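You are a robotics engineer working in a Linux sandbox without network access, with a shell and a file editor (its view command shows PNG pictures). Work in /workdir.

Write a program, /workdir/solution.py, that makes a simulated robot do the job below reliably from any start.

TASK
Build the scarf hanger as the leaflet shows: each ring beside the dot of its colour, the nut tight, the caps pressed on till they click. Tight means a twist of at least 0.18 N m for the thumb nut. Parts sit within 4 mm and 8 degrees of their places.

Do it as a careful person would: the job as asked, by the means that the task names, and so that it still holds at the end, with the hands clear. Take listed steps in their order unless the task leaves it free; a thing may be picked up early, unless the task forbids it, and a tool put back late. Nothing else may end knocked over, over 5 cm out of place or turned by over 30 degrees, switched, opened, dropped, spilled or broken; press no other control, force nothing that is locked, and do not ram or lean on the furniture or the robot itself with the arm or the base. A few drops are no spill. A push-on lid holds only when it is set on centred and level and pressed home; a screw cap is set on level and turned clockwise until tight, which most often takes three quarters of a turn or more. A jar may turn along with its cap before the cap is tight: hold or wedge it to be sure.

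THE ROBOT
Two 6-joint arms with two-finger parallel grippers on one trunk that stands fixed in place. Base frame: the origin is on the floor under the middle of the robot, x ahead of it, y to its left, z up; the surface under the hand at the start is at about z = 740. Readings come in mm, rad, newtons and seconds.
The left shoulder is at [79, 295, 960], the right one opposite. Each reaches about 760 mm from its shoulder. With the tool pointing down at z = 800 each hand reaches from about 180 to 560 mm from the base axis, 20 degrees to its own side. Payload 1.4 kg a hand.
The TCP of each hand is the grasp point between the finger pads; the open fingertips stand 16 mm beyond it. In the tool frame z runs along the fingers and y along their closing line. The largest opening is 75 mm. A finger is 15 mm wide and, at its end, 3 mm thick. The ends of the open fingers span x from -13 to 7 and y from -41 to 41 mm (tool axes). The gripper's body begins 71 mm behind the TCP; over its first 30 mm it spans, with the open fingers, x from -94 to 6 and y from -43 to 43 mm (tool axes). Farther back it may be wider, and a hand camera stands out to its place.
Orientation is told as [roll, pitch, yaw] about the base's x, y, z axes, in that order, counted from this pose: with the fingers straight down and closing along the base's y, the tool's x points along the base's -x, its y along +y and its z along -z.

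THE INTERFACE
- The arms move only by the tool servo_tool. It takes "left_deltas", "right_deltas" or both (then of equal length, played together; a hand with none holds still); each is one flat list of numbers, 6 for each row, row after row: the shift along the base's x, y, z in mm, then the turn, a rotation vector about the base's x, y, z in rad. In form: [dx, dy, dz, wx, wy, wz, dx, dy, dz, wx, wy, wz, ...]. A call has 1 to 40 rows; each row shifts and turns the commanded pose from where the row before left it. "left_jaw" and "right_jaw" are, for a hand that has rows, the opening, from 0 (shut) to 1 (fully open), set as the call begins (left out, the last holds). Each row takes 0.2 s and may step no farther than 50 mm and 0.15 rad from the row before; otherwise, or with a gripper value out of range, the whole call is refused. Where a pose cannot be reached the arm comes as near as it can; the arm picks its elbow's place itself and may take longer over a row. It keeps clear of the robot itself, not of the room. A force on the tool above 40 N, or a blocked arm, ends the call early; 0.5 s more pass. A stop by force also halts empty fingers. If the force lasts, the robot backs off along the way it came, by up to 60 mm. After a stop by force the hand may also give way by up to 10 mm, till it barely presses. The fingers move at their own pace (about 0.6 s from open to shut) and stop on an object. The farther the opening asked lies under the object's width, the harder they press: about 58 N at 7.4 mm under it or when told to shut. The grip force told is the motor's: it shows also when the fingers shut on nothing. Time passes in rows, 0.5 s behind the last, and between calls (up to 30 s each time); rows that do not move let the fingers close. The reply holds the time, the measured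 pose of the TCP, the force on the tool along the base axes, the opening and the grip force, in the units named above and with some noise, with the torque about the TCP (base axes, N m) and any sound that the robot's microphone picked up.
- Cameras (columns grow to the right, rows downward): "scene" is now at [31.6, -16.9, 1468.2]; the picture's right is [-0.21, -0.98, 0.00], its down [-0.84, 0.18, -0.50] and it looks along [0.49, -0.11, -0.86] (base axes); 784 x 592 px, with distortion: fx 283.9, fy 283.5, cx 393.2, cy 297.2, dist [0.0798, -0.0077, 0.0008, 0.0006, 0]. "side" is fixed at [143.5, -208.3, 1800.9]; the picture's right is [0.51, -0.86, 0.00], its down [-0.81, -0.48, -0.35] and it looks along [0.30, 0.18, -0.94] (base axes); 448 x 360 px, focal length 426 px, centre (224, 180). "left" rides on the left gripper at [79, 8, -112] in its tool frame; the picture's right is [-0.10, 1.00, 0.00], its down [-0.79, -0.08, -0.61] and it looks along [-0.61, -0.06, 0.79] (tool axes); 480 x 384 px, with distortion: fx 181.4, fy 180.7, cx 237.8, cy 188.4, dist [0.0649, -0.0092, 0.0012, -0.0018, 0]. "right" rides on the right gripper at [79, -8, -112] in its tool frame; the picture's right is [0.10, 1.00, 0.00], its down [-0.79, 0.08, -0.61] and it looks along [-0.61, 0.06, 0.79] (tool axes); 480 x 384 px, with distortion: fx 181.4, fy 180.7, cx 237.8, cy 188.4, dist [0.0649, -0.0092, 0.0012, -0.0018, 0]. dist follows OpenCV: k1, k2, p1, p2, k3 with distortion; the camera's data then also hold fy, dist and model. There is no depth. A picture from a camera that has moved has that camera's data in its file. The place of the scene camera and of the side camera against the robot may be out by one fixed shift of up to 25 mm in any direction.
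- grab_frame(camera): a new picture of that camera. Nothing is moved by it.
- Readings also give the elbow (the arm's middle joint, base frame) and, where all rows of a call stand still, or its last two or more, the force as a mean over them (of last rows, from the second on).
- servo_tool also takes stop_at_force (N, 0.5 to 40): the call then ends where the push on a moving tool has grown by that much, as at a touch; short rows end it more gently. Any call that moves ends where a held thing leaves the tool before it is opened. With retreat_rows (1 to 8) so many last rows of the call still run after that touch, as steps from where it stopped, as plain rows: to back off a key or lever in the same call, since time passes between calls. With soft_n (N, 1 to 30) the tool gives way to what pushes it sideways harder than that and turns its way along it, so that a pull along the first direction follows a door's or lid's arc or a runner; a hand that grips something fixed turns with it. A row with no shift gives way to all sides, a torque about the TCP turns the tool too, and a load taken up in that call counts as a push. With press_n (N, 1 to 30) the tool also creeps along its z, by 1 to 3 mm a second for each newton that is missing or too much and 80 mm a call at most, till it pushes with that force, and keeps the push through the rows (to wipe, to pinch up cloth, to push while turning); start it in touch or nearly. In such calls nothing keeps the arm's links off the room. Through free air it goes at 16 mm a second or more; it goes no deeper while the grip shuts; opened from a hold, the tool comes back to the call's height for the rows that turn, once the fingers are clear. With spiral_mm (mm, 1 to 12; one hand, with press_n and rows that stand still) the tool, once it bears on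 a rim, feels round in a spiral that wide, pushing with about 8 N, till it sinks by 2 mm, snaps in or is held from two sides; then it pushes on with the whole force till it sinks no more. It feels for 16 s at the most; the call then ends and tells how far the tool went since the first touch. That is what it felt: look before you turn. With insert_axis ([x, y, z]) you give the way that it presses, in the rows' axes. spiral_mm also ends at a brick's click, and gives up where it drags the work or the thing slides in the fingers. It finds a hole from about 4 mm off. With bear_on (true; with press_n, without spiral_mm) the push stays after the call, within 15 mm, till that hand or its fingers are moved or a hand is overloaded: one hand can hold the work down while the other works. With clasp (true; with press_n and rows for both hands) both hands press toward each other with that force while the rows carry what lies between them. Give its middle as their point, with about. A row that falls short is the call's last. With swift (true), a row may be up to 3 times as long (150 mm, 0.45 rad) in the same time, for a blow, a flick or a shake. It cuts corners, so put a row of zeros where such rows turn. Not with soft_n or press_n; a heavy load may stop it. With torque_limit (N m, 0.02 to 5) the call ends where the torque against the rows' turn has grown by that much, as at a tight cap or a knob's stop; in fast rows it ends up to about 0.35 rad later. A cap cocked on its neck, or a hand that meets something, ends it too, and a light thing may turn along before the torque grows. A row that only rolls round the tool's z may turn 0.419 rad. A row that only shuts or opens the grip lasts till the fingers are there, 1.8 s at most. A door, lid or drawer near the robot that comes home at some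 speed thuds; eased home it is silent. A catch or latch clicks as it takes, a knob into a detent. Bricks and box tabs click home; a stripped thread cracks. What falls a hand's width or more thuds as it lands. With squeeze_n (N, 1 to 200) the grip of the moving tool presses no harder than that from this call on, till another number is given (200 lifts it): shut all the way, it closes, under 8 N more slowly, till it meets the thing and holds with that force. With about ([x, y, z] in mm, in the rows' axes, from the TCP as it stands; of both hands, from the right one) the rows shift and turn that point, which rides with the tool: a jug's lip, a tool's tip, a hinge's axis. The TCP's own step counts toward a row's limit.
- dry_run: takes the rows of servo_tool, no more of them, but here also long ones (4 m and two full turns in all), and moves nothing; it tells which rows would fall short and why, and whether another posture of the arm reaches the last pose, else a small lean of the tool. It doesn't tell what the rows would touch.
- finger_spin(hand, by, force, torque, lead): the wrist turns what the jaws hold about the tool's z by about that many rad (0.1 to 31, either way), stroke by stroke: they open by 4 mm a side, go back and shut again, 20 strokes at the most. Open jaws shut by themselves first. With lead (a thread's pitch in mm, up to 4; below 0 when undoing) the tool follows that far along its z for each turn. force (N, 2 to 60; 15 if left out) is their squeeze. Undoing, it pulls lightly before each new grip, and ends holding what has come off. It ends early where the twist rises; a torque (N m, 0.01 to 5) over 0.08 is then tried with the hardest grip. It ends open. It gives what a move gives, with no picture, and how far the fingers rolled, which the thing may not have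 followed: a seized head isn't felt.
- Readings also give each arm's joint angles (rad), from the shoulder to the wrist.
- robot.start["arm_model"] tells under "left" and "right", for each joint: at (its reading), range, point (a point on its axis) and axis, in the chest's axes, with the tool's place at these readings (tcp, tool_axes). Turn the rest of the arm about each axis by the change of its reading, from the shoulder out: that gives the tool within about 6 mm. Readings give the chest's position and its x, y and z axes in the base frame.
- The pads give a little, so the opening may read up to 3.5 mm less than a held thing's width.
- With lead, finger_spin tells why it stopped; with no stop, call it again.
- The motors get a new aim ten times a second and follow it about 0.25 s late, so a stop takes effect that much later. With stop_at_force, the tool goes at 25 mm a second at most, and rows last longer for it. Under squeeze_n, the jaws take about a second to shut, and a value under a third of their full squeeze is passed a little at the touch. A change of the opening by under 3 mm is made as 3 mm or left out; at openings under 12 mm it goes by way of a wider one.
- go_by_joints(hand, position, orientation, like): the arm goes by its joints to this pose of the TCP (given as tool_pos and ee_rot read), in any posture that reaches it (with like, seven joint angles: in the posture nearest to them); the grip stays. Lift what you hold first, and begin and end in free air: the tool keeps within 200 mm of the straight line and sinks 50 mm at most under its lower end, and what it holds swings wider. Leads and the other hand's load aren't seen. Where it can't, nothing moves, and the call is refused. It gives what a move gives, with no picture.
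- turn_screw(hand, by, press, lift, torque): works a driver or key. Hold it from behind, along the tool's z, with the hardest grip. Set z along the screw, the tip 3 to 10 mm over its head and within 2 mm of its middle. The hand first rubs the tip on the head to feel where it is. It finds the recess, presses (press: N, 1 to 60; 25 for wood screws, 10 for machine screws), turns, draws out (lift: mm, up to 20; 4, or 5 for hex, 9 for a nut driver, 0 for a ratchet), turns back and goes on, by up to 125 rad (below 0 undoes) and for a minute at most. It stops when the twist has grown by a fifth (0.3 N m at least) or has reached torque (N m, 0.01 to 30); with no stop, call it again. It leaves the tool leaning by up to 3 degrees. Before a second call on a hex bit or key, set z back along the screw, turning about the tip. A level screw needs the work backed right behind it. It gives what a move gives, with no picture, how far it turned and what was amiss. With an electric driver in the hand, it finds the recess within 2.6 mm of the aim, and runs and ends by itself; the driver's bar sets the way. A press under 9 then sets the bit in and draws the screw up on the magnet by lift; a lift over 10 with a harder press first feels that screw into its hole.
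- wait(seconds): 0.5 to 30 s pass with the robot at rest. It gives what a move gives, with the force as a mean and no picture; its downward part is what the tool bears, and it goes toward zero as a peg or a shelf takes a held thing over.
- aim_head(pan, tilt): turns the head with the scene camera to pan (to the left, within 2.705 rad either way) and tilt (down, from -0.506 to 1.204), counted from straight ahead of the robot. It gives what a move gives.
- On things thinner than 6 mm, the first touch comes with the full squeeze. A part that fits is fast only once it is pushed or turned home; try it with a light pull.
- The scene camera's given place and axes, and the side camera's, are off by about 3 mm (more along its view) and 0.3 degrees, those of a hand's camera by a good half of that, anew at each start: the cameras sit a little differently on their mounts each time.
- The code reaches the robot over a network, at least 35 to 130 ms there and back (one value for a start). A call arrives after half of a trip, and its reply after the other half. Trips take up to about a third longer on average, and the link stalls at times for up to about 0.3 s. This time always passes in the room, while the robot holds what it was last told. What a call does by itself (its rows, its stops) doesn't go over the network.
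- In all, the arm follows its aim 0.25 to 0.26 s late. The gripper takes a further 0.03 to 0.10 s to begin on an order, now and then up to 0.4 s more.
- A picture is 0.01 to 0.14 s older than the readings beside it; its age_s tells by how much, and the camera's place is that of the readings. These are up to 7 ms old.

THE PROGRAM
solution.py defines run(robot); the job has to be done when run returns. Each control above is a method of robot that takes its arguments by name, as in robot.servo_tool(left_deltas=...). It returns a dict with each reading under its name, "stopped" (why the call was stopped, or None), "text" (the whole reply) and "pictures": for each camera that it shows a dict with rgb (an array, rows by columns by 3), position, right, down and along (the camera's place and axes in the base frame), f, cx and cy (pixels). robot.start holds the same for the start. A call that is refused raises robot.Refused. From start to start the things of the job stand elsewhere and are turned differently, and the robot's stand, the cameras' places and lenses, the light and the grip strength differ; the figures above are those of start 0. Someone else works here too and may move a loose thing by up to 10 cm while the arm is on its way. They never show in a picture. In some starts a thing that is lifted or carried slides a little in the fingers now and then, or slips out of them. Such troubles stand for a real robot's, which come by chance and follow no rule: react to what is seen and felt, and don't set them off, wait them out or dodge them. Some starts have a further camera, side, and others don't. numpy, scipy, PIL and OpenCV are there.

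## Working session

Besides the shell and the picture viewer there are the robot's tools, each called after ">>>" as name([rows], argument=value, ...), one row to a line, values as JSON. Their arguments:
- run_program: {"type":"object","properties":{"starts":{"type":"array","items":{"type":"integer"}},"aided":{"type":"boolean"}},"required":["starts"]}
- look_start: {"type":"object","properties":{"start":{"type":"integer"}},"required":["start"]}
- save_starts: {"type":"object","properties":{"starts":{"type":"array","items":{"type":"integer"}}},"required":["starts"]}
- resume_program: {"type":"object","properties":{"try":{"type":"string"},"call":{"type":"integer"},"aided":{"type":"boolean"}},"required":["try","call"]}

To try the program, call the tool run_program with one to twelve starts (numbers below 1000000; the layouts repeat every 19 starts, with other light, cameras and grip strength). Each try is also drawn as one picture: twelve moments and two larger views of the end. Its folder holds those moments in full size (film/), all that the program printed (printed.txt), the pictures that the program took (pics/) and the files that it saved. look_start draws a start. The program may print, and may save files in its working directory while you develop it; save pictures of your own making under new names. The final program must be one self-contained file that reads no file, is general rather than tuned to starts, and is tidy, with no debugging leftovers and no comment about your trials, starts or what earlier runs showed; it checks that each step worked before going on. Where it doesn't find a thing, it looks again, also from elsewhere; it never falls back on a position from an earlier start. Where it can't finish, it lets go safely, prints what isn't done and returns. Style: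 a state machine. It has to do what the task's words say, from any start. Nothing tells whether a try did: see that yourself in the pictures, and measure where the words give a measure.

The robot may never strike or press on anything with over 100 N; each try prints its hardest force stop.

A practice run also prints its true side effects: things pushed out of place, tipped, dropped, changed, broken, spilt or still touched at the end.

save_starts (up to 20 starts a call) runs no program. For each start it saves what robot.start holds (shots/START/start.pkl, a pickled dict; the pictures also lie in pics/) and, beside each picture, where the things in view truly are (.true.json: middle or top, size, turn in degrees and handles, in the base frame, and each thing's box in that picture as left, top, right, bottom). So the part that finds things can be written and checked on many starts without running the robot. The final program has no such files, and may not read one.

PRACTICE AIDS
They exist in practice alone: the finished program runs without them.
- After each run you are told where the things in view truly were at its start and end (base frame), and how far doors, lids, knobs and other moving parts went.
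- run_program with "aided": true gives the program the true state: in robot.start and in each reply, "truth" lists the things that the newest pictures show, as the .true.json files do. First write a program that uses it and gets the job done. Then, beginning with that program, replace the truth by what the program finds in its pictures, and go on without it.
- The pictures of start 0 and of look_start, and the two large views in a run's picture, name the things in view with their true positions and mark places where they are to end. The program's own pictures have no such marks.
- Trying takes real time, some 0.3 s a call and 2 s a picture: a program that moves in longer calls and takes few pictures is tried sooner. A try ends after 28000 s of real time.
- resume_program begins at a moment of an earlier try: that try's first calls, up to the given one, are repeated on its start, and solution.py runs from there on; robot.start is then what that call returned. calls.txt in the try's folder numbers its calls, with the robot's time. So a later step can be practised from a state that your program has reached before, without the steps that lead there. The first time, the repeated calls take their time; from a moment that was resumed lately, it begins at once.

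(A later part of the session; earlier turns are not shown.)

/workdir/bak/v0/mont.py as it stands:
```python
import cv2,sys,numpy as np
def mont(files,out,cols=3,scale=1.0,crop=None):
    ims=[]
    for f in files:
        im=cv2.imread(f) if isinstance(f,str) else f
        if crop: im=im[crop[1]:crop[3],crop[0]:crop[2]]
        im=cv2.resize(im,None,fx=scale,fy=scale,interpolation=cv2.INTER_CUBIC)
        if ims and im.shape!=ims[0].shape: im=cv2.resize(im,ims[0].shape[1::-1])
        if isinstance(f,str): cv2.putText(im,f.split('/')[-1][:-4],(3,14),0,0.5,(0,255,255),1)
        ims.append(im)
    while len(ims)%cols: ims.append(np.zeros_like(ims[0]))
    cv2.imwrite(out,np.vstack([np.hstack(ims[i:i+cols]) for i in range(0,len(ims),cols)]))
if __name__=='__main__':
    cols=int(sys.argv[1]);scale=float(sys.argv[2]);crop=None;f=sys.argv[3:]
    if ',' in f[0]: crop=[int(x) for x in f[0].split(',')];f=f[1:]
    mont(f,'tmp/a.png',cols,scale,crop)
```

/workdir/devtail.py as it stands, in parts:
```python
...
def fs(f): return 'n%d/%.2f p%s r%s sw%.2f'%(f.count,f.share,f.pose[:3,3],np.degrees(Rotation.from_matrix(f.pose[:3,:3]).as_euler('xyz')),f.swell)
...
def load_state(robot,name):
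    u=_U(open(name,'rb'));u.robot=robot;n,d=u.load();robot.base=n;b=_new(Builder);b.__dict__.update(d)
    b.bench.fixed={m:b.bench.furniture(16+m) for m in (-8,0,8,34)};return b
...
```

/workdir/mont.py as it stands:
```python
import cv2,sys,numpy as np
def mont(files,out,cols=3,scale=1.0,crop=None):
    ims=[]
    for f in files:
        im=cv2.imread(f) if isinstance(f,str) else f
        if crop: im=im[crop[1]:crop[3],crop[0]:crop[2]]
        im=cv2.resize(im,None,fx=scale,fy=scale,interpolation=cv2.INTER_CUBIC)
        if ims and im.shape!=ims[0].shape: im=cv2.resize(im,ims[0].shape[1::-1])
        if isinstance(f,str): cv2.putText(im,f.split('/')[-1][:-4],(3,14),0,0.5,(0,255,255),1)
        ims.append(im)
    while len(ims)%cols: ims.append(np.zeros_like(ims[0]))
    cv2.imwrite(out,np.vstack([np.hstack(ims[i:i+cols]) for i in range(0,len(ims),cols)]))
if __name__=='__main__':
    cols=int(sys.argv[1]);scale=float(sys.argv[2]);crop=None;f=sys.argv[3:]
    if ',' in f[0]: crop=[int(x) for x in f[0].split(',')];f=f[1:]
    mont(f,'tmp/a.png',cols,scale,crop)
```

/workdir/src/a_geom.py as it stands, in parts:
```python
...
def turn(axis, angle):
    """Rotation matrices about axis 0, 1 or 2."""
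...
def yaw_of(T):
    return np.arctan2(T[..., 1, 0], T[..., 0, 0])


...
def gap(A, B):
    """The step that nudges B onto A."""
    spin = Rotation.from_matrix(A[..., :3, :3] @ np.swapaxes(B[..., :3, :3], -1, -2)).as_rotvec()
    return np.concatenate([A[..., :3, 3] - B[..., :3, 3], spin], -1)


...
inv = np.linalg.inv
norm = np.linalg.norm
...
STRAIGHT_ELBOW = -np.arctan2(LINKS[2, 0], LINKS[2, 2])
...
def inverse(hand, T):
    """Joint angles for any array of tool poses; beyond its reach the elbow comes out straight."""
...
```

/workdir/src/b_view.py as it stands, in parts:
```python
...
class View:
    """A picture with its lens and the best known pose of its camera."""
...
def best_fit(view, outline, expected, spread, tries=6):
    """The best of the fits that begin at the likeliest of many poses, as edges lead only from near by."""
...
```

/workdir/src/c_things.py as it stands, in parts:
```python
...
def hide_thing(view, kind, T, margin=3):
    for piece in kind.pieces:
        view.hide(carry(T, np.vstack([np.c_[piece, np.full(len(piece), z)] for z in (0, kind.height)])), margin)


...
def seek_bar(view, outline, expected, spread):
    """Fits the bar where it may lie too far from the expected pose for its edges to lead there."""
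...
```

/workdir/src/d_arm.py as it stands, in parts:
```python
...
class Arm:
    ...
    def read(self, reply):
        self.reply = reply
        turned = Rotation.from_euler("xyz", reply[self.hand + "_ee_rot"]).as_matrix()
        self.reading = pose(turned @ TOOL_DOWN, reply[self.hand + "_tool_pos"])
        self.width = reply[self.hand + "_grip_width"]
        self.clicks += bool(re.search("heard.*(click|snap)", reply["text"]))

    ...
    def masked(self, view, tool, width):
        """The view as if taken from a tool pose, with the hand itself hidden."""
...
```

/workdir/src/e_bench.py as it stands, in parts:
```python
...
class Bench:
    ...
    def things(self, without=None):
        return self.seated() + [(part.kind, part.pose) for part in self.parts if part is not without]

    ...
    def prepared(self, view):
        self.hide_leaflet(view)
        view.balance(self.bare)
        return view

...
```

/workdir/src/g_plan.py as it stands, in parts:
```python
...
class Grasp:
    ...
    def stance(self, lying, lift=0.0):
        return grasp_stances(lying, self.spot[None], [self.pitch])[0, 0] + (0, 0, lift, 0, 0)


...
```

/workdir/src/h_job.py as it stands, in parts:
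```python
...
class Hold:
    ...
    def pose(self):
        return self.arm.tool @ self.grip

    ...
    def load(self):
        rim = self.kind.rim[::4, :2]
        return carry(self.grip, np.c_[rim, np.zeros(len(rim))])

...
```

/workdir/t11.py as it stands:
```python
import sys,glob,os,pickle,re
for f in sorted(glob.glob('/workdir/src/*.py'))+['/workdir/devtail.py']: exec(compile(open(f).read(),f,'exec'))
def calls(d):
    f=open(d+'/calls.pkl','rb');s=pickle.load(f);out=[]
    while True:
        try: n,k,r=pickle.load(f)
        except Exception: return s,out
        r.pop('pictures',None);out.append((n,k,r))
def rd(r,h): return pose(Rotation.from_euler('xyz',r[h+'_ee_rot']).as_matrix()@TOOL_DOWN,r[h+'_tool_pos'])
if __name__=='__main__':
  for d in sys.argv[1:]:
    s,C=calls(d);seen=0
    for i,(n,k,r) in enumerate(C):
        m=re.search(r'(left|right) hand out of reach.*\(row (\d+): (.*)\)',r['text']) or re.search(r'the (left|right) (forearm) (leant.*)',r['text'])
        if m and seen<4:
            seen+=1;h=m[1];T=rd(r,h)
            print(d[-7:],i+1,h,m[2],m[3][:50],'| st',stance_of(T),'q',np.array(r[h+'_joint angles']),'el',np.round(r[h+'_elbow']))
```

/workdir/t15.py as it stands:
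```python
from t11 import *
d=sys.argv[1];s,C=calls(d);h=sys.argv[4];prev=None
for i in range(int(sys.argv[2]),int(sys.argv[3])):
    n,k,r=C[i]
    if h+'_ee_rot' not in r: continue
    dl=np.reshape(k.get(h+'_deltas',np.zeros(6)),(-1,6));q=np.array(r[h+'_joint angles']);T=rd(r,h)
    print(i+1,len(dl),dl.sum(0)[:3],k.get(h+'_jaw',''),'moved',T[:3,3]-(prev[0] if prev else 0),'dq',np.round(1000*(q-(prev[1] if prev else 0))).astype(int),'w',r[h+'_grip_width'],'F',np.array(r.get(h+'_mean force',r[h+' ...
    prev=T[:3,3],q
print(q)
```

```bash
cd /workdir && cat src/c_things.py
```

```text
# ---------------------------------------------------------------- the things

# The bar's frame: x along it, y toward the hook. A part's frame stands under its hole.
BAR_TOP, TAB_FOOT, PEG_TOP, STUD_TOP = 11.0, 7.4, 19.1, 30.6
PEG_XS, PEG_Y, STUD_Y = (-156.0, -78.0, 0.0, 78.0, 156.0), -25.05, 17.6
DOT_SHIFT, DOT_Y, DOT_RADIUS = 19.5, -24.35, 7.3
RING_MIDDLE, RING_OUT, RING_IN = np.array([0.0, -43.5]), 28.9, 23.6
BOW_MIDDLE, BOW_OUT, BOW_IN = np.array([0.0, 68.0]), 28.6, 20.8
NECK_MIDDLE = np.array([11.8, 46.0])
DISC_TOP = 9.0
LEAFLET_WIDTH, LEAFLET_HEIGHT, LEAFLET_DEPTH, LEAFLET_LEAN = 420.0, 305.0, 115.0, 0.227
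TABLE_SIZE = np.array([395.0, 934.0])

DARKER, LIGHTER = -np.ones(3) / 3, np.ones(3) / 3
# A hue is log(red / green) and log(blue / green), against the table.
COLOURS = {"pink": (0.36, 0.21), "orange": (0.43, -0.51), "green": (-0.42, -0.35), "blue": (-0.33, 0.47),
           "purple": (0.25, 0.58)}
WOOD, BROWN, BRASS = (0.12, -0.21), (0.35, -0.24), (0.19, -0.87)


def tint_of(hue, ground=(0, 0)):
    """The weights that are blind to a hue in light and shade alike, and fall with the ground's colour."""
    tint = np.linalg.pinv(np.exp([[hue[0], 0, hue[1]], [ground[0], 0, ground[1]]])) @ [0, -1]
    return tint / norm(tint)


def disc_points(centre, radius, count=16):
    return arc(centre, radius, count, mark(0))[:, :2]


def box_points(x0, x1, y0, y1):
    return np.array([[x0, y0], [x1, y0], [x1, y1], [x0, y1]], float)


class Kind:
    """What is known of a kind of thing: its rim, the marks on it, the convex pieces that it covers,
    and its colour as (hue, how much lighter than its surroundings)."""

    def __init__(self, name, height, rim, marks, pieces, hue=None, light=0.0, is_round=False):
        self.name, self.height, self.rim, self.pieces = name, height, np.vstack(rim), pieces
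        self.outline = np.vstack([self.rim] + marks)
        self.hue, self.light, self.is_round = hue, light, is_round
        self.middle = np.r_[(self.rim[:, :2].min(0) + self.rim[:, :2].max(0)) / 2, 0]


def hole(radius, z):
    return arc((0, 0), radius, 24, mark(z), hollow=True)


def make_ring(colour):
    rim = [arc(RING_MIDDLE, RING_OUT, 44, (0, 11, 3.5, 1.2), span=(120, 420)),
           arc(RING_MIDDLE, RING_IN, 36, (9, 11, 2.3, 2.3), span=(120, 420), hollow=True),
           line((9.2, -13), (9.2, 9), 8, mark(11)), line((8, 10.1), (-8, 10.1), 6, mark(11)),
           line((-9.2, 9), (-9.2, -13), 8, mark(11))]
    pieces = [disc_points(RING_MIDDLE, RING_OUT), box_points(-9, 9, -16, 10)]
    return Kind(colour + " ring", 11.0, rim, [hole(3.2, 11)], pieces, COLOURS[colour])


def make_hook():
    wall, tab = (0, 11, 2.8, 1.5), (TAB_FOOT, 11, 0, 0)
    rim = [arc(BOW_MIDDLE, BOW_OUT, 44, wall, DARKER, (-25, 185)),
           arc(BOW_MIDDLE, BOW_IN, 32, wall, DARKER, (-25, 185), hollow=True),
           line((8.9, 38.1), (19.9, 48.1), 6, wall, DARKER), line((14.7, 53.9), (3.7, 43.9), 6, wall, DARKER),
           line((9, -9), (9, 27), 12, tab), line((-8, -10.2), (8, -10.2), 6, tab), line((-9, 27), (-9, -9), 12, tab)]
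    pieces = [disc_points(BOW_MIDDLE, BOW_OUT), box_points(-9, 9, -10, 44)]
    return Kind("hook", 11.0, rim, [hole(3.2, 11)], pieces, light=-0.7)


def make_bar():
    top, wood = mark(BAR_TOP), (0.5, 0.3, -0.1)
    stretches = ((-190, -168), (-144, -90), (-66, -12), (12, 66), (90, 144), (168, 190))
    rim = [line((a, -37.5), (b, -37.5), (b - a) // 6, top, wood) for a, b in stretches]
    rim += [line((200, -29), (200, -14), 5, top, wood), line((-200, -14), (-200, -29), 5, top, wood),
            line((188, -2.4), (37, 34.6), 24, top, wood), line((-37, 34.6), (-188, -2.4), 24, top, wood),
            line((21, 37.5), (12, 37.5), 2, top, wood), line((-12, 37.5), (-21, 37.5), 2, top, wood)]
    marks = []
    for x, mouth, end in [(x, -37.5, -13.75) for x in PEG_XS] + [(0, 37.5, 5.0)]:
        s = np.sign(end - mouth)
        marks += [line((x - 9.7 * s, mouth + 2 * s), (x - 9.7 * s, end - 2 * s), 5, top, LIGHTER),
                  line((x - 7.7 * s, end), (x + 7.7 * s, end), 4, top, LIGHTER),
                  line((x + 9.7 * s, end - 2 * s), (x + 9.7 * s, mouth + 2 * s), 5, top, LIGHTER)]
    body = np.array([[-200, -37.5], [200, -37.5], [200, -5.4], [25, 37.5], [-25, 37.5], [-200, -5.4]])
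    return Kind("bar", BAR_TOP, rim, marks, [body], WOOD)


def make_leaflet_face():
    w, h = LEAFLET_WIDTH / 2, LEAFLET_HEIGHT
    return np.vstack([line((-w, 0), (w, 0), 30, mark(0), LIGHTER), line((w, 0), (w, h), 16, mark(0), LIGHTER),
                      line((w, h), (-w, h), 16, mark(0), LIGHTER), line((-w, h), (-w, 0), 16, mark(0), LIGHTER)])


BAR, HOOK = make_bar(), make_hook()
RINGS = {colour: make_ring(colour) for colour in COLOURS}
DISC = Kind("clamp disc", DISC_TOP, [arc((0, 0), 18.0, 40, (0, DISC_TOP, 1.7, 3.0))], [hole(3.1, DISC_TOP)],
            [disc_points((0, 0), 18)], BROWN, is_round=True)
NUT = Kind("thumb nut", 12.6, [arc((0, 0), 13.5, 40, (2.1, 12.6, 1.6, 0.1))],
           [arc((0, 0), 13.5, 40, mark(12.6)), hole(2.8, 12.6)], [disc_points((0, 0), 14)], BRASS, is_round=True)
CAP = Kind("cap", 13.5, [arc((0, 0), 8.6, 32, (10.0, 13.5, 0.4, 4.5))], [arc((0, 0), 8.4, 32, (0, 13.5, 0.6, 4.5))],
           [disc_points((0, 0), 8.6)], light=0.3, is_round=True)
LEAFLET_FACE = make_leaflet_face()
LEAFLET_UPRIGHT = pose(turn(0, np.pi / 2 - LEAFLET_LEAN), (0, 0, 0))


def hide_thing(view, kind, T, margin=3):
    for piece in kind.pieces:
        view.hide(carry(T, np.vstack([np.c_[piece, np.full(len(piece), z)] for z in (0, kind.height)])), margin)


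def dotted_bar(colours):
    """The bar's outline with its coloured dots."""
    dots = [arc((x + DOT_SHIFT, DOT_Y), DOT_RADIUS, 20, mark(BAR_TOP), tint_of(COLOURS[colour], WOOD))
            for x, colour in zip(PEG_XS, colours)]
    return np.vstack([BAR.outline, *dots])


# ---------------------------------------------------------------- finding things

def log_colours(rgb):
    """Hue as log(red / green) and log(blue / green), and log lightness."""
    r, g, b = np.moveaxis(np.log(np.maximum(rgb, 0) + 0.03), -1, 0)
    return np.stack([r - g, b - g], -1), np.log(np.maximum(rgb.mean(-1), 0) + 0.03)


def hue_likeness(hues, wanted):
    ratio = (hues[..., 0] + 1j * hues[..., 1]) / complex(*wanted)
    return np.clip(np.abs(ratio) / 0.7, 0, 1) * np.exp(-(np.angle(ratio) / 0.4) ** 2)


class TopView:
    """A part of the table, as a view shows it, redrawn from straight above."""
    STEP = 2.0

    def __init__(self, view, low, high, height=8.0):
        self.low = np.array(low, float)
        x, y = (np.arange(a, b, self.STEP) for a, b in zip(low, high))
        self.places = np.stack(np.meshgrid(x, y, [TABLE + height], indexing="ij"), -1)[:, :, 0]
        pixels = view.project(self.places).astype(np.float32)
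        self.valid = view.shows(pixels, border=1)
        smooth = cv2.GaussianBlur(view.rgb, (0, 0), 0.6)
        self.hues, self.light = log_colours(cv2.remap(smooth, pixels[..., 0], pixels[..., 1], cv2.INTER_LINEAR))
        levels = np.clip(np.where(self.valid, self.light, 0) * 60 + 128, 0, 255).astype(np.uint8)
        self.contrast = self.light - (cv2.medianBlur(levels, 25) - 128.0) / 60

    def shows(self, place, radius=14):
        cells = np.round((disc_points(place, radius) - self.low) / self.STEP).astype(int)
        return bool((cells >= 0).all() and (cells < self.valid.shape).all() and self.valid[tuple(cells.T)].all())

    def likeness(self, kind):
        if kind.hue is None:
            grey = np.exp(-(norm(self.hues - (-0.04, 0.06), axis=-1) / 0.2) ** 4)
            like = np.clip(self.contrast / kind.light, 0, 1) * grey
        else:
            like = hue_likeness(self.hues, kind.hue)
        return np.where(self.valid, like, np.nan)

    def scores(self, kind, like, places, yaw):
        """How much of the kind's colour lies inside its rim, less how much lies outside, at each place."""
        rim = kind.rim[::3]
        probes = np.array([rim[:, :2] - 2.8 * rim[:, 2:4], rim[:, :2] + 6.0 * rim[:, 2:4]]) @ turn(2, yaw)[:2, :2].T
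        cells = np.round((places[:, None, None] + probes - self.low) / self.STEP).astype(int) + 1
        like = np.pad(like, 1, constant_values=np.nan)
        values = like[cells[..., 0].clip(0, like.shape[0] - 1), cells[..., 1].clip(0, like.shape[1] - 1)]
        shown = np.maximum(np.isfinite(values).sum(-1), [0.75 * len(rim), 1])
        return (np.nansum(values, -1) / shown) @ [1, -1]

    def score(self, kind, T):
        return self.scores(kind, self.likeness(kind), T[:2, 3] + np.r_[disc_points((0, 0), 2, 6), [(0, 0)]], yaw_of(T)).max()

    def matches(self, kind, count=1):
        """The level poses at which the kind's rim fits best, with their scores."""
        like = self.likeness(kind)
        distance = cv2.distanceTransform((~(like > 0.3)).astype(np.uint8), cv2.DIST_L2, 3)
        seeds = distance < np.where(self.valid, 3, 8 if kind.is_round else 25) / self.STEP
        stride = 1 + int(np.sqrt(seeds.sum() / (6000 if kind.is_round else 1500)))
        seeds = self.low + np.argwhere(seeds[::stride, ::stride]) * stride * self.STEP
        yaws = np.zeros(1) if kind.is_round else np.radians(np.arange(0, 360, 5))
        scores = np.stack([self.scores(kind, like, seeds, yaw) for yaw in yaws], -1)
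        found = []
        while len(found) < count and scores.size and scores.max() > 0:
            i, k = np.unravel_index(scores.argmax(), scores.shape)
            found.append((scores[i, k], flat(*seeds[i], yaws[k])))
            scores[norm(seeds - seeds[i], axis=1) < 15] = 0
        return found


def seek_bar(view, outline, expected, spread):
    """Fits the bar where it may lie too far from the expected pose for its edges to lead there."""
    like = hue_likeness(log_colours(cv2.GaussianBlur(view.rgb, (0, 0), 1.0))[0], BAR.hue)
    dots = np.vstack([arc((x + DOT_SHIFT, DOT_Y), DOT_RADIUS, 4, mark(BAR_TOP), hollow=True) for x in PEG_XS])
    rim, chance = np.vstack([BAR.rim[::2], dots]), np.random.default_rng(0)
    steps = chance.normal(size=(4000, 6))
    for width in (14, 11, 8, 6, 5, 4, 3):
        poses, sides = nudged(expected, steps * spread), []
        for side in (-width, np.where(np.arange(len(rim)) < len(rim) - len(dots), width, 4)[:, None]):
            pixels = view.project(carry(poses, np.c_[rim[:, :2] + side * rim[:, 2:4], rim[:, 5]]))
            shown = view.shows(pixels)
            u, v = np.moveaxis(np.round(pixels).astype(int) * shown[..., None], -1, 0)
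            sides.append((like[v, u] * shown).sum(1) / (shown.sum(1) + 3))
        best = steps[np.argsort(sides[1] - sides[0] + 0.002 * (steps ** 2).sum(1))[:60]]
        steps = np.r_[best, chance.multivariate_normal(best.mean(0), 1.6 * np.cov(best.T), 1500)]
    begin = nudged(expected, best[:10].mean(0) * spread)
    fits = [Fit(view, outline, expected, 2 * spread, (5, 4, 3, 2.5, 1.5, 1.5), begin @ flat(x, 0, 0, 0))
            for x in (0, -8, 8, -16, 16)]
    return max(fits, key=lambda fit: fit.count)


def lying_spread(kind, shift=10.0, height=1.0, tilt=0.005):
    return np.array([shift, shift, height, tilt, tilt, 1e-3 if kind.is_round else shift / 40])


def find_leaflet(view, low, high):
    """The pose of the middle of the leaflet's foot, with y pointing behind it."""
    light = log_colours(cv2.GaussianBlur(view.rgb, (0, 0), 1.0))[1]
    rim = LEAFLET_FACE[::2]
    probes = [carry(LEAFLET_UPRIGHT, np.c_[rim[:, :2] + k * rim[:, 2:4], np.zeros(len(rim))]) for k in (-6, 7)]
    x, y, yaw = np.meshgrid(np.arange(low[0], high[0], 8), np.arange(low[1], high[1], 8),
                            np.radians(np.arange(-116, -63, 2)))
    poses = flat(x.ravel(), y.ravel(), yaw.ravel())
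    scores = []
    for some in np.array_split(poses, 20):
        inside, outside = (np.round(view.project(carry(some, p))).astype(int) for p in probes)
        inside, outside = (light[p[..., 1].clip(0, light.shape[0] - 1), p[..., 0].clip(0, light.shape[1] - 1)]
                           for p in (inside, outside))
        scores.append((np.clip(inside - outside, -0.25, 0.25) + np.clip(inside, -0.5, 0.3)).mean(1))
    best = poses[np.concatenate(scores).argmax()]
    fit = Fit(view, LEAFLET_FACE, best @ LEAFLET_UPRIGHT, [20, 20, 2, 0.02, 0.02, 0.1])
    return levelled(fit.pose @ inv(LEAFLET_UPRIGHT)) if fit.share > 0.4 else None


def find_table(view, bar):
    """The corners of the table's top: the rectangle of its size round the bar that has most of its colour."""
    top = TopView(view, bar[:2, 3] - (380, 750), bar[:2, 3] + (200, 750), height=0)
    x, y = top.places[:, 0, 0], top.places[0, :, 1]
    colours = np.dstack([top.hues / 0.1, top.light / 0.6])

    def foreign(strips):
        return np.minimum(norm(np.median(strips, 0), axis=-1) ** 2, 1)

    beside_bar = np.abs(np.abs(y - bar[1, 3]) - 280) < 80
    front = x[np.argmax(np.cumsum(foreign(colours[x < bar[0, 3]].swapaxes(0, 1)[beside_bar]) - 0.7))]
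    across = foreign(colours[(x > front + 15) & (x < front + 200)])
    right = y[np.argmin(np.convolve(across, np.ones(int(TABLE_SIZE[1] / top.STEP)), "valid"))]
    return np.array([front, right]), (front, right) + TABLE_SIZE


def read_dots(view, bar):
    """The colour of the dot beside each peg."""
    hues = []
    for x in PEG_XS:
        patch = np.c_[disc_points((x + DOT_SHIFT, DOT_Y), 2.5), np.full(16, BAR_TOP)]
        hues.append(np.median(log_colours(view.colours(view.project(carry(bar, patch))))[0], 0))
    likeness = np.array([hue_likeness(np.array(hues), hue) for hue in COLOURS.values()]).T
    pegs, colours = linear_sum_assignment(likeness, maximize=True)
    return [list(COLOURS)[k] for k in colours] if np.sum(likeness[pegs, colours] > 0.15) >= 4 else None
```

```bash
cd /workdir && cat > t47.py <<'E'
from t11 import *
d='runs/030_start60'
f=open(d+'/calls.pkl','rb');s=pickle.load(f);C=[]
for i in range(512): C.append(pickle.load(f))
class R: pass
r_=R();b=load_state(r_,d+'/s493.pkl');arm=b.arms[1];bench=b.bench;bar0=bench.bar.copy()
print(bar0[:3,3],np.degrees(yaw_of(bar0)))
last=None
for i,(n,k,r) in enumerate(C,1):
    if 'right_ee_rot' in r and n!='grab_frame': last=r
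    if n=='grab_frame' and k['camera']=='right' and i in (436,438,466,467,495,497,499,501,506,508):
        arm.read(last);v=bench.prepared(arm.masked(View(r['pictures']['right']),arm.tool,arm.width))
        for kind,T in bench.things(): hide_thing(v,kind,T,2)
        fit=seek_bar(v,bench.bar_outline,bar0,np.array([15,15,8,.04,.04,.05]))
        # true camera = bar0 @ inv(fit.pose) @ v.pose
        tool=bar0@inv(fit.pose)@arm.tool
        g=gap(tool,arm.tool)
        print(i,'n%d %.2f'%(fit.count,fit.share),'tool err',g[:3],np.degrees(g[3:]),'q',np.array(last['right_joint angles']), 'b %.2f'%(inverse('right',arm.reading)[2]-STRAIGHT_ELBOW), 'pic-read',np.round(np.array(r['pictures']['right']['position'])-(arm.reading@arm.calibration.mount)[:3,3],1))
E
python3 t47.py
```

```text
[441.21 -35.72 740.  ] 83.13256712145369
436 n116 0.81 tool err [-7.16 -2.99  0.91] [-0.11 -1.97 -0.61] q [0.43 1.21 0.   0.72 1.22 1.67 0.78] b 0.48 pic-read [-0.2  0.1  0.1]
438 n132 0.88 tool err [ 2.26  1.23 14.22] [ 1.46 -4.57 -0.5 ] q [0.43 1.32 0.   0.53 1.32 1.66 0.72] b 0.28 pic-read [-0.3 -0.2 -0.7]
466 n119 0.83 tool err [-7.48 -3.01  0.7 ] [-0.1  -1.66 -0.57] q [0.43 1.21 0.   0.72 1.23 1.67 0.78] b 0.48 pic-read [0.  0.2 0.2]
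495 n116 0.81 tool err [-6.38 -2.08  0.7 ] [-0.14 -1.8  -0.44] q [0.43 1.19 0.   0.75 1.21 1.67 0.78] b 0.52 pic-read [-0.2  0.3 -0. ]
497 n115 0.78 tool err [-11.93  -5.4   -0.6 ] [-0.14 -1.47 -0.49] q [0.43 1.27 0.   0.61 1.26 1.66 0.66] b 0.37 pic-read [-1.4 -0.4 -1.3]
499 n104 0.74 tool err [-10.77  -4.47   4.15] [ 0.36 -2.88 -0.57] q [0.43 1.32 0.   0.52 1.3  1.66 0.66] b 0.27 pic-read [-0.3 -0.  -0.8]
501 n113 0.79 tool err [-15.7   -7.32  -0.24] [ 0.06 -1.24 -0.54] q [0.43 1.31 0.   0.55 1.28 1.66 0.66] b 0.31 pic-read [ 0.4  0.4 -0.1]
506 n109 0.74 tool err [-18.95  -9.01  -0.88] [-0.02 -1.59 -0.59] q [0.43 1.32 0.   0.52 1.31 1.66 0.66] b 0.27 pic-read [-0.   0.1 -0.3]
508 n113 0.76 tool err [ 6.47  3.11 21.37] [ 1.87 -6.09 -0.58] q [0.43 1.46 0.   0.29 1.45 1.66 0.66] b 0.06 pic-read [-0.3  0.  -1. ]
```

```bash
cd /workdir && cat >> t47.py <<'E'
        v=bench.prepared(arm.masked(View(r['pictures']['right']),arm.tool,arm.width))
        p=[p for p in bench.parts if p.kind.name.startswith('purple')][0]
        f2=best_fit(v,p.kind.outline,p.pose,np.array([10,10,.3,.003,.003,.05]),10)
        print('     bar',fit.pose[:3,3],np.degrees(Rotation.from_matrix(fit.pose[:3,:3]).as_euler('xyz')),'purple',fs(f2))
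E
python3 t47.py; cd runs/030_start60; ls pics | sed -n '1,3p'; ls pics | grep -E "^(49[5-9]|50[0-9])"
```

```text
[441.21 -35.72 740.  ] 83.13256712145369
436 n116 0.81 tool err [-7.16 -2.99  0.91] [-0.11 -1.97 -0.61] q [0.43 1.21 0.   0.72 1.22 1.67 0.78] b 0.48 pic-read [-0.2  0.1  0.1]
     bar [446.59 -33.2  740.92] [ 1.97  0.12 83.75] purple n89/0.74 p[ 609.23 -284.58  739.77] r[ -0.15   0.06 -87.46] sw0.08
438 n132 0.88 tool err [ 2.26  1.23 14.22] [ 1.46 -4.57 -0.5 ] q [0.43 1.32 0.   0.53 1.32 1.66 0.72] b 0.28 pic-read [-0.3 -0.2 -0.7]
     bar [435.3  -38.61 730.29] [ 4.37  1.98 83.71] purple n48/0.38 p[ 590.72 -271.35  739.93] r[  0.     0.09 -86.3 ] sw-0.06
466 n119 0.83 tool err [-7.48 -3.01  0.7 ] [-0.1  -1.66 -0.57] q [0.43 1.21 0.   0.72 1.23 1.67 0.78] b 0.48 pic-read [0.  0.2 0.2]
     bar [447.22 -33.13 740.78] [ 1.66  0.09 83.7 ] purple n76/0.69 p[ 609.92 -284.76  739.78] r[ -0.09   0.07 -87.81] sw0.07
495 n116 0.81 tool err [-6.38 -2.08  0.7 ] [-0.14 -1.8  -0.44] q [0.43 1.19 0.   0.75 1.21 1.67 0.78] b 0.52 pic-read [-0.2  0.3 -0. ]
     bar [446.01 -33.92 740.93] [ 1.81  0.07 83.58] purple n84/0.72 p[ 608.33 -285.32  739.65] r[ -0.05   0.12 -87.61] sw0.07
497 n115 0.78 tool err [-11.93  -5.4   -0.6 ] [-0.14 -1.47 -0.49] q [0.43 1.27 0.   0.61 1.26 1.66 0.66] b 0.37 pic-read [-1.4 -0.4 -1.3]
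     bar [451.87 -30.68 742.02] [ 1.48  0.03 83.62] purple n94/0.75 p[ 615.38 -283.61  740.08] r[ -0.05  -0.04 -87.72] sw0.06
499 n104 0.74 tool err [-10.77  -4.47   4.15] [ 0.36 -2.88 -0.57] q [0.43 1.32 0.   0.52 1.3  1.66 0.66] b 0.27 pic-read [-0.3 -0.  -0.8]
     bar [449.73 -32.06 738.51] [ 2.82  0.69 83.71] purple n70/0.56 p[ 606.99 -276.89  740.14] r[  0.02  -0.1  -86.22] sw-0.12
501 n113 0.79 tool err [-15.7   -7.32  -0.24] [ 0.06 -1.24 -0.54] q [0.43 1.31 0.   0.55 1.28 1.66 0.66] b 0.31 pic-read [ 0.4  0.4 -0.1]
     bar [455.89 -28.9  741.3 ] [ 1.22  0.2  83.67] purple n98/0.78 p[ 619.56 -281.58  739.78] r[ -0.13   0.07 -87.76] sw0.08
506 n109 0.74 tool err [-18.95  -9.01  -0.88] [-0.02 -1.59 -0.59] q [0.43 1.32 0.   0.52 1.31 1.66 0.66] b 0.27 pic-read [-0.   0.1 -0.3]
     bar [458.83 -27.16 742.17] [ 1.58  0.16 83.72] purple n101/0.80 p[ 623.13 -280.34  739.92] r[ -0.04  -0.06 -87.34] sw0.02
508 n113 0.76 tool err [ 6.47  3.11 21.37] [ 1.87 -6.09 -0.58] q [0.43 1.46 0.   0.29 1.45 1.66 0.66] b 0.06 pic-read [-0.3  0.  -1. ]
     bar [430.1  -40.86 725.08] [ 5.84  2.55 83.84] purple n44/0.35 p[ 582.65 -268.84  739.77] r[  0.06   0.01 -92.92] sw-0.05
000_left.json
000_left.png
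000_right.json
495_scene.json
495_scene.png
497_right.json
497_right.png
508_right.json
508_right.png
```

```bash
cd /workdir && cat > t48.py <<'E'
from t11 import *
class R: pass
rows=[]
def vec(s): return np.array(s.split(),float)
for d in sorted(glob.glob('runs/030_start*'))+sorted(glob.glob('runs/029_start*')):
    s,C=calls(d);txt=open(d+'/printed.txt').read()
    segs=re.split(r'^== ',txt,flags=re.M)[1:]
    for sg,nx in zip(segs,segs[1:]):
        n0,name=sg.split()[:2];n0=int(n0);n1=int(nx.split()[0])
        if name!='MOUNT': continue
        try: b=load_state(R(),d+'/s%d.pkl'%n0)
        except Exception as e: continue
        if not b.hold: continue
        arm=b.hold.arm;h=arm.hand
        sg=sg.split('lifted')[0].split('SUNK')[0]
        m=re.findall(r'^grip n\S+ p\[([^\]]*)\].*\n(?:slid.*\n)sight \[([^\]]*)\]',sg,flags=re.M)
        grabs=[i for i in range(n0,n1) if C[i][0]=='grab_frame']
        prev=None
        for (p,g),i in zip(m,grabs):
            r=[C[j][2] for j in range(i-1,i-4,-1) if C[j][0]!='grab_frame'][0];arm.read(r)
            j=inverse(h,arm.reading);yaw=arm.stance[3]
            seat=turn(2,yaw)@vec(p)-vec(g)
            if b.hold.kind.is_round or 1:
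                # pivot pose -> use tool instead
                seat=arm.tool[:3,3]-vec(g)
            if prev is not None and abs(yaw-prev[2])<0.02: rows.append((int(d[-2:]),i,j[2]-STRAIGHT_ELBOW,j[3],prev[1],*(seat-prev[0])))
            prev=seat,j[2]-STRAIGHT_ELBOW,yaw
rows=np.array(rows);np.save('tmp/rows48.npy',rows)
e=norm(rows[:,5:8],axis=1)
for lo,hi in ((0,.35),(.35,.45),(.45,.55),(.55,.65),(.65,.8),(.8,1),(1,1.3),(1.3,3)):
    k=(rows[:,2]>=lo)&(rows[:,2]<hi)
    if k.any(): print('b',lo,hi,k.sum(),np.quantile(e[k],[.5,.9,1]))
for lo,hi in ((-.3,0),(-.4,-.3),(-.5,-.4),(-.7,-.5),(-1,-.7),(-3,-1)):
    k=(rows[:,3]>=lo)&(rows[:,3]<hi)
    if k.any(): print('j3',lo,hi,k.sum(),np.quantile(e[k],[.5,.9,1]))
print(rows[np.argsort(-e)[:15]])
E
time python3 t48.py
```

```text
b 0 0.35 36 [ 1.01  4.71 15.86]
b 0.35 0.45 32 [0.65 1.33 2.18]
b 0.45 0.55 53 [0.62 1.31 1.83]
b 0.55 0.65 122 [0.56 1.18 1.78]
b 0.65 0.8 179 [0.49 1.06 2.53]
b 0.8 1 174 [0.47 0.87 1.85]
b 1 1.3 272 [0.43 0.93 2.63]
b 1.3 3 385 [0.42 0.9  3.88]
j3 -0.3 0 13 [0.65 4.73 7.52]
j3 -0.4 -0.3 59 [0.59 1.29 1.77]
j3 -0.5 -0.4 185 [0.5  1.07 2.53]
j3 -0.7 -0.5 403 [ 0.47  1.   11.85]
j3 -1 -0.7 426 [ 0.44  0.99 15.86]
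j3 -3 -1 167 [0.43 0.88 3.34]
[[ 51.    95.     0.15  -0.71   0.22  10.14  -8.54   8.71]
 [ 51.   102.     0.05  -0.63   0.15  -4.57   4.03 -10.16]
 [ 60.   500.     0.31  -0.29   0.27   5.6    3.08   3.96]
 [ 60.   498.     0.27  -0.27   0.37  -1.74  -1.19  -4.49]
 [ 51.    93.     0.22  -0.73   0.28   2.12  -3.56   1.69]
 [ 49.   714.     1.42  -0.78   1.43   1.12  -0.8    3.63]
 [ 60.   505.     0.27  -0.25   0.31   3.3    1.91   0.37]
 [ 75.   101.     1.73  -1.     1.7   -1.12   1.37  -2.83]
 [ 51.   139.     0.17  -0.68   0.16  -1.44   1.19  -2.18]
 [ 54.   659.     1.69  -0.93   1.69  -0.5    0.37  -2.66]
 [ 49.   260.     1.19  -1.05   1.19  -0.75   0.26   2.51]
 [ 75.   111.     1.74  -1.03   1.74   0.28   1.77  -1.92]
 [ 69.   104.     1.56  -0.86   1.52  -0.98   0.66  -2.3 ]
 [ 49.   613.     0.71  -0.46   0.69  -1.68  -0.74   1.74]
 [ 61.   547.     2.13  -1.15   2.13  -0.04   0.33  -2.37]]
real	0m27.439s
user	0m20.817s
sys	0m2.954s
```

```bash
cd /workdir && sed -n '376,392p' runs/030_start60/printed.txt | cut -c1-200; python3 t15.py runs/030_start60 606 628 right; python3 mont.py 2 0.6 runs/030_start60/o19{2_survey,3_bar,4_bar,5_bar}.jpg
```

```text
== 606 SLIDE 1276s real 958
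low [-2.93 -0.9 ] 2.53 -1.66
shut 1.78 54.10
slide [16.9   2.89  0.    0.    0.    1.24]
Trying to slide the bar to where there is room: the bar is not where it was.
== 624 RECOVER 1312s real 988
  TEXT 626 heard: thud
  TEXT 626 stopped in row 5 (right hand): the held thing left the tool; the commanded pose is now the measured one
== 626 SURVEY 1317s real 995
  TEXT 627 heard: thud
Trying to find the bar and the loose parts again: the bar is not in sight.
== 628 RECOVER 1325s real 1004
== 628 SURVEY 1325s real 1004
Trying to find the bar and the loose parts again: the bar is not in sight.
== 629 RECOVER 1325s real 1011
== 629 SURVEY 1325s real 1011
Trying to find the bar and the loose parts again: the bar is not in sight.
607 34 [ 330.1  236.5 -195.3] 0.9533333333333334 moved [ 549.8 -274.2  779.4] dq [  35  913    0 1304  628 1443 -278] w 71.4 F [-0.53 -0.05  0.07]
609 5 [  2.   -2.5 -14. ]  moved [  1.4  -3.9 -13.5] dq [ -9  31   0  -2 -26  -5 -12] w 71.4 F [-0.9 -0.3 -0.4]
610 3 [-4.4  3.4 -5.5]  moved [-1.9  2.7 -3.6] dq [  7  -2   0  21 -21   9   0] w 71.4 F [-1.1 -1.1  0.8]
611 3 [-2.8  1.  -7.9]  moved [-3.4  0.4 -7.5] dq [  2   2   0  30 -31   0   0] w 71.4 F [ 0.1 -0.3  1.4]
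612 5 [-0.1  0.  -8. ]  moved [-0.7 -0.1 -7. ] dq [  0  14   0   5 -16   0   0] w 71.4 F [-0.87 -0.38  1.68]
613 3 [ 0.  0. -2.]  moved [ 0.   0.  -0.1] dq [0 0 0 0 0 0 0] w 71.4 F [-0.8   0.02  2.96]
614 2 [0.  0.  3.7]  moved [0.1 0.  0.1] dq [0 0 0 0 0 0 0] w 71.4 F [-0.9  0.1  1.1]
615 2 [0.  0.  1.9]  moved [0. 0. 0.] dq [0 0 0 0 0 0 0] w 71.4 F [-0.4 -1.1 -0.2]
616 2 [0.  0.  1.9]  moved [-0.1  0.   0. ] dq [ 0 -2  0  0  0  0  0] w 71.4 F [ 1.3 -0.1  0.7]
617 2 [0.  0.  1.9]  moved [-0.2  0.   0. ] dq [0 0 0 0 2 0 0] w 71.4 F [-0.1 -0.2 -0.6]
618 2 [0. 0. 2.]  moved [-1.5  0.1  0.5] dq [ 0 -1  0  0  7  0  0] w 71.4 F [ 0.2 -0.1 -0.9]
619 2 [0.  0.  1.6]  moved [-0.3 -0.1  2.1] dq [ 0 -6  0  0  5  0  0] w 71.4 F [-0.2 -0.8 -0.3]
620 4 [0. 0. 0.] 0.0 moved [-0.4  0.8  0.8] dq [ 3 -5  0 10 -9  7 11] w 54.1 F [ 1.69 -0.07 -0.27]
622 40 [-48.9  68.1   1.6]  moved [-88.1  61.5  11.3] dq [ 110  -70    0   95  297 -243 -548] w 55.1 F [-6.5  1.   5. ]
623 17 [-30.4   8.3   1.3]  moved [-51.    8.    7.1] dq [  25  -28    0   68  168  -77 -299] w 56.4 F [-4.57  1.59  5.95]
625 3 [0. 0. 0.] 0.9386666666666668 moved [33.7  8.9 -9.3] dq [  15   -3    0    5 -123    2 -192] w 71.1 F [-2.9   0.62  3.11]
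626 5 [ 0.4  0.1 32.1]  moved [23.1  0.2 27.2] dq [ -1 -51   0 -44  21  16 -52] w 70.0 F [-2.3 -0.9 -0.1]
627 38 [-246.3 -312.7  189.2]  moved [-245.4 -312.   189. ] dq [-1067  -574     0   131   517   417  1063] w 70.0 F [ 1.23 -0.46  0.31]
[-0.88  0.22  0.    1.62  1.42  1.57 -0.31]
```

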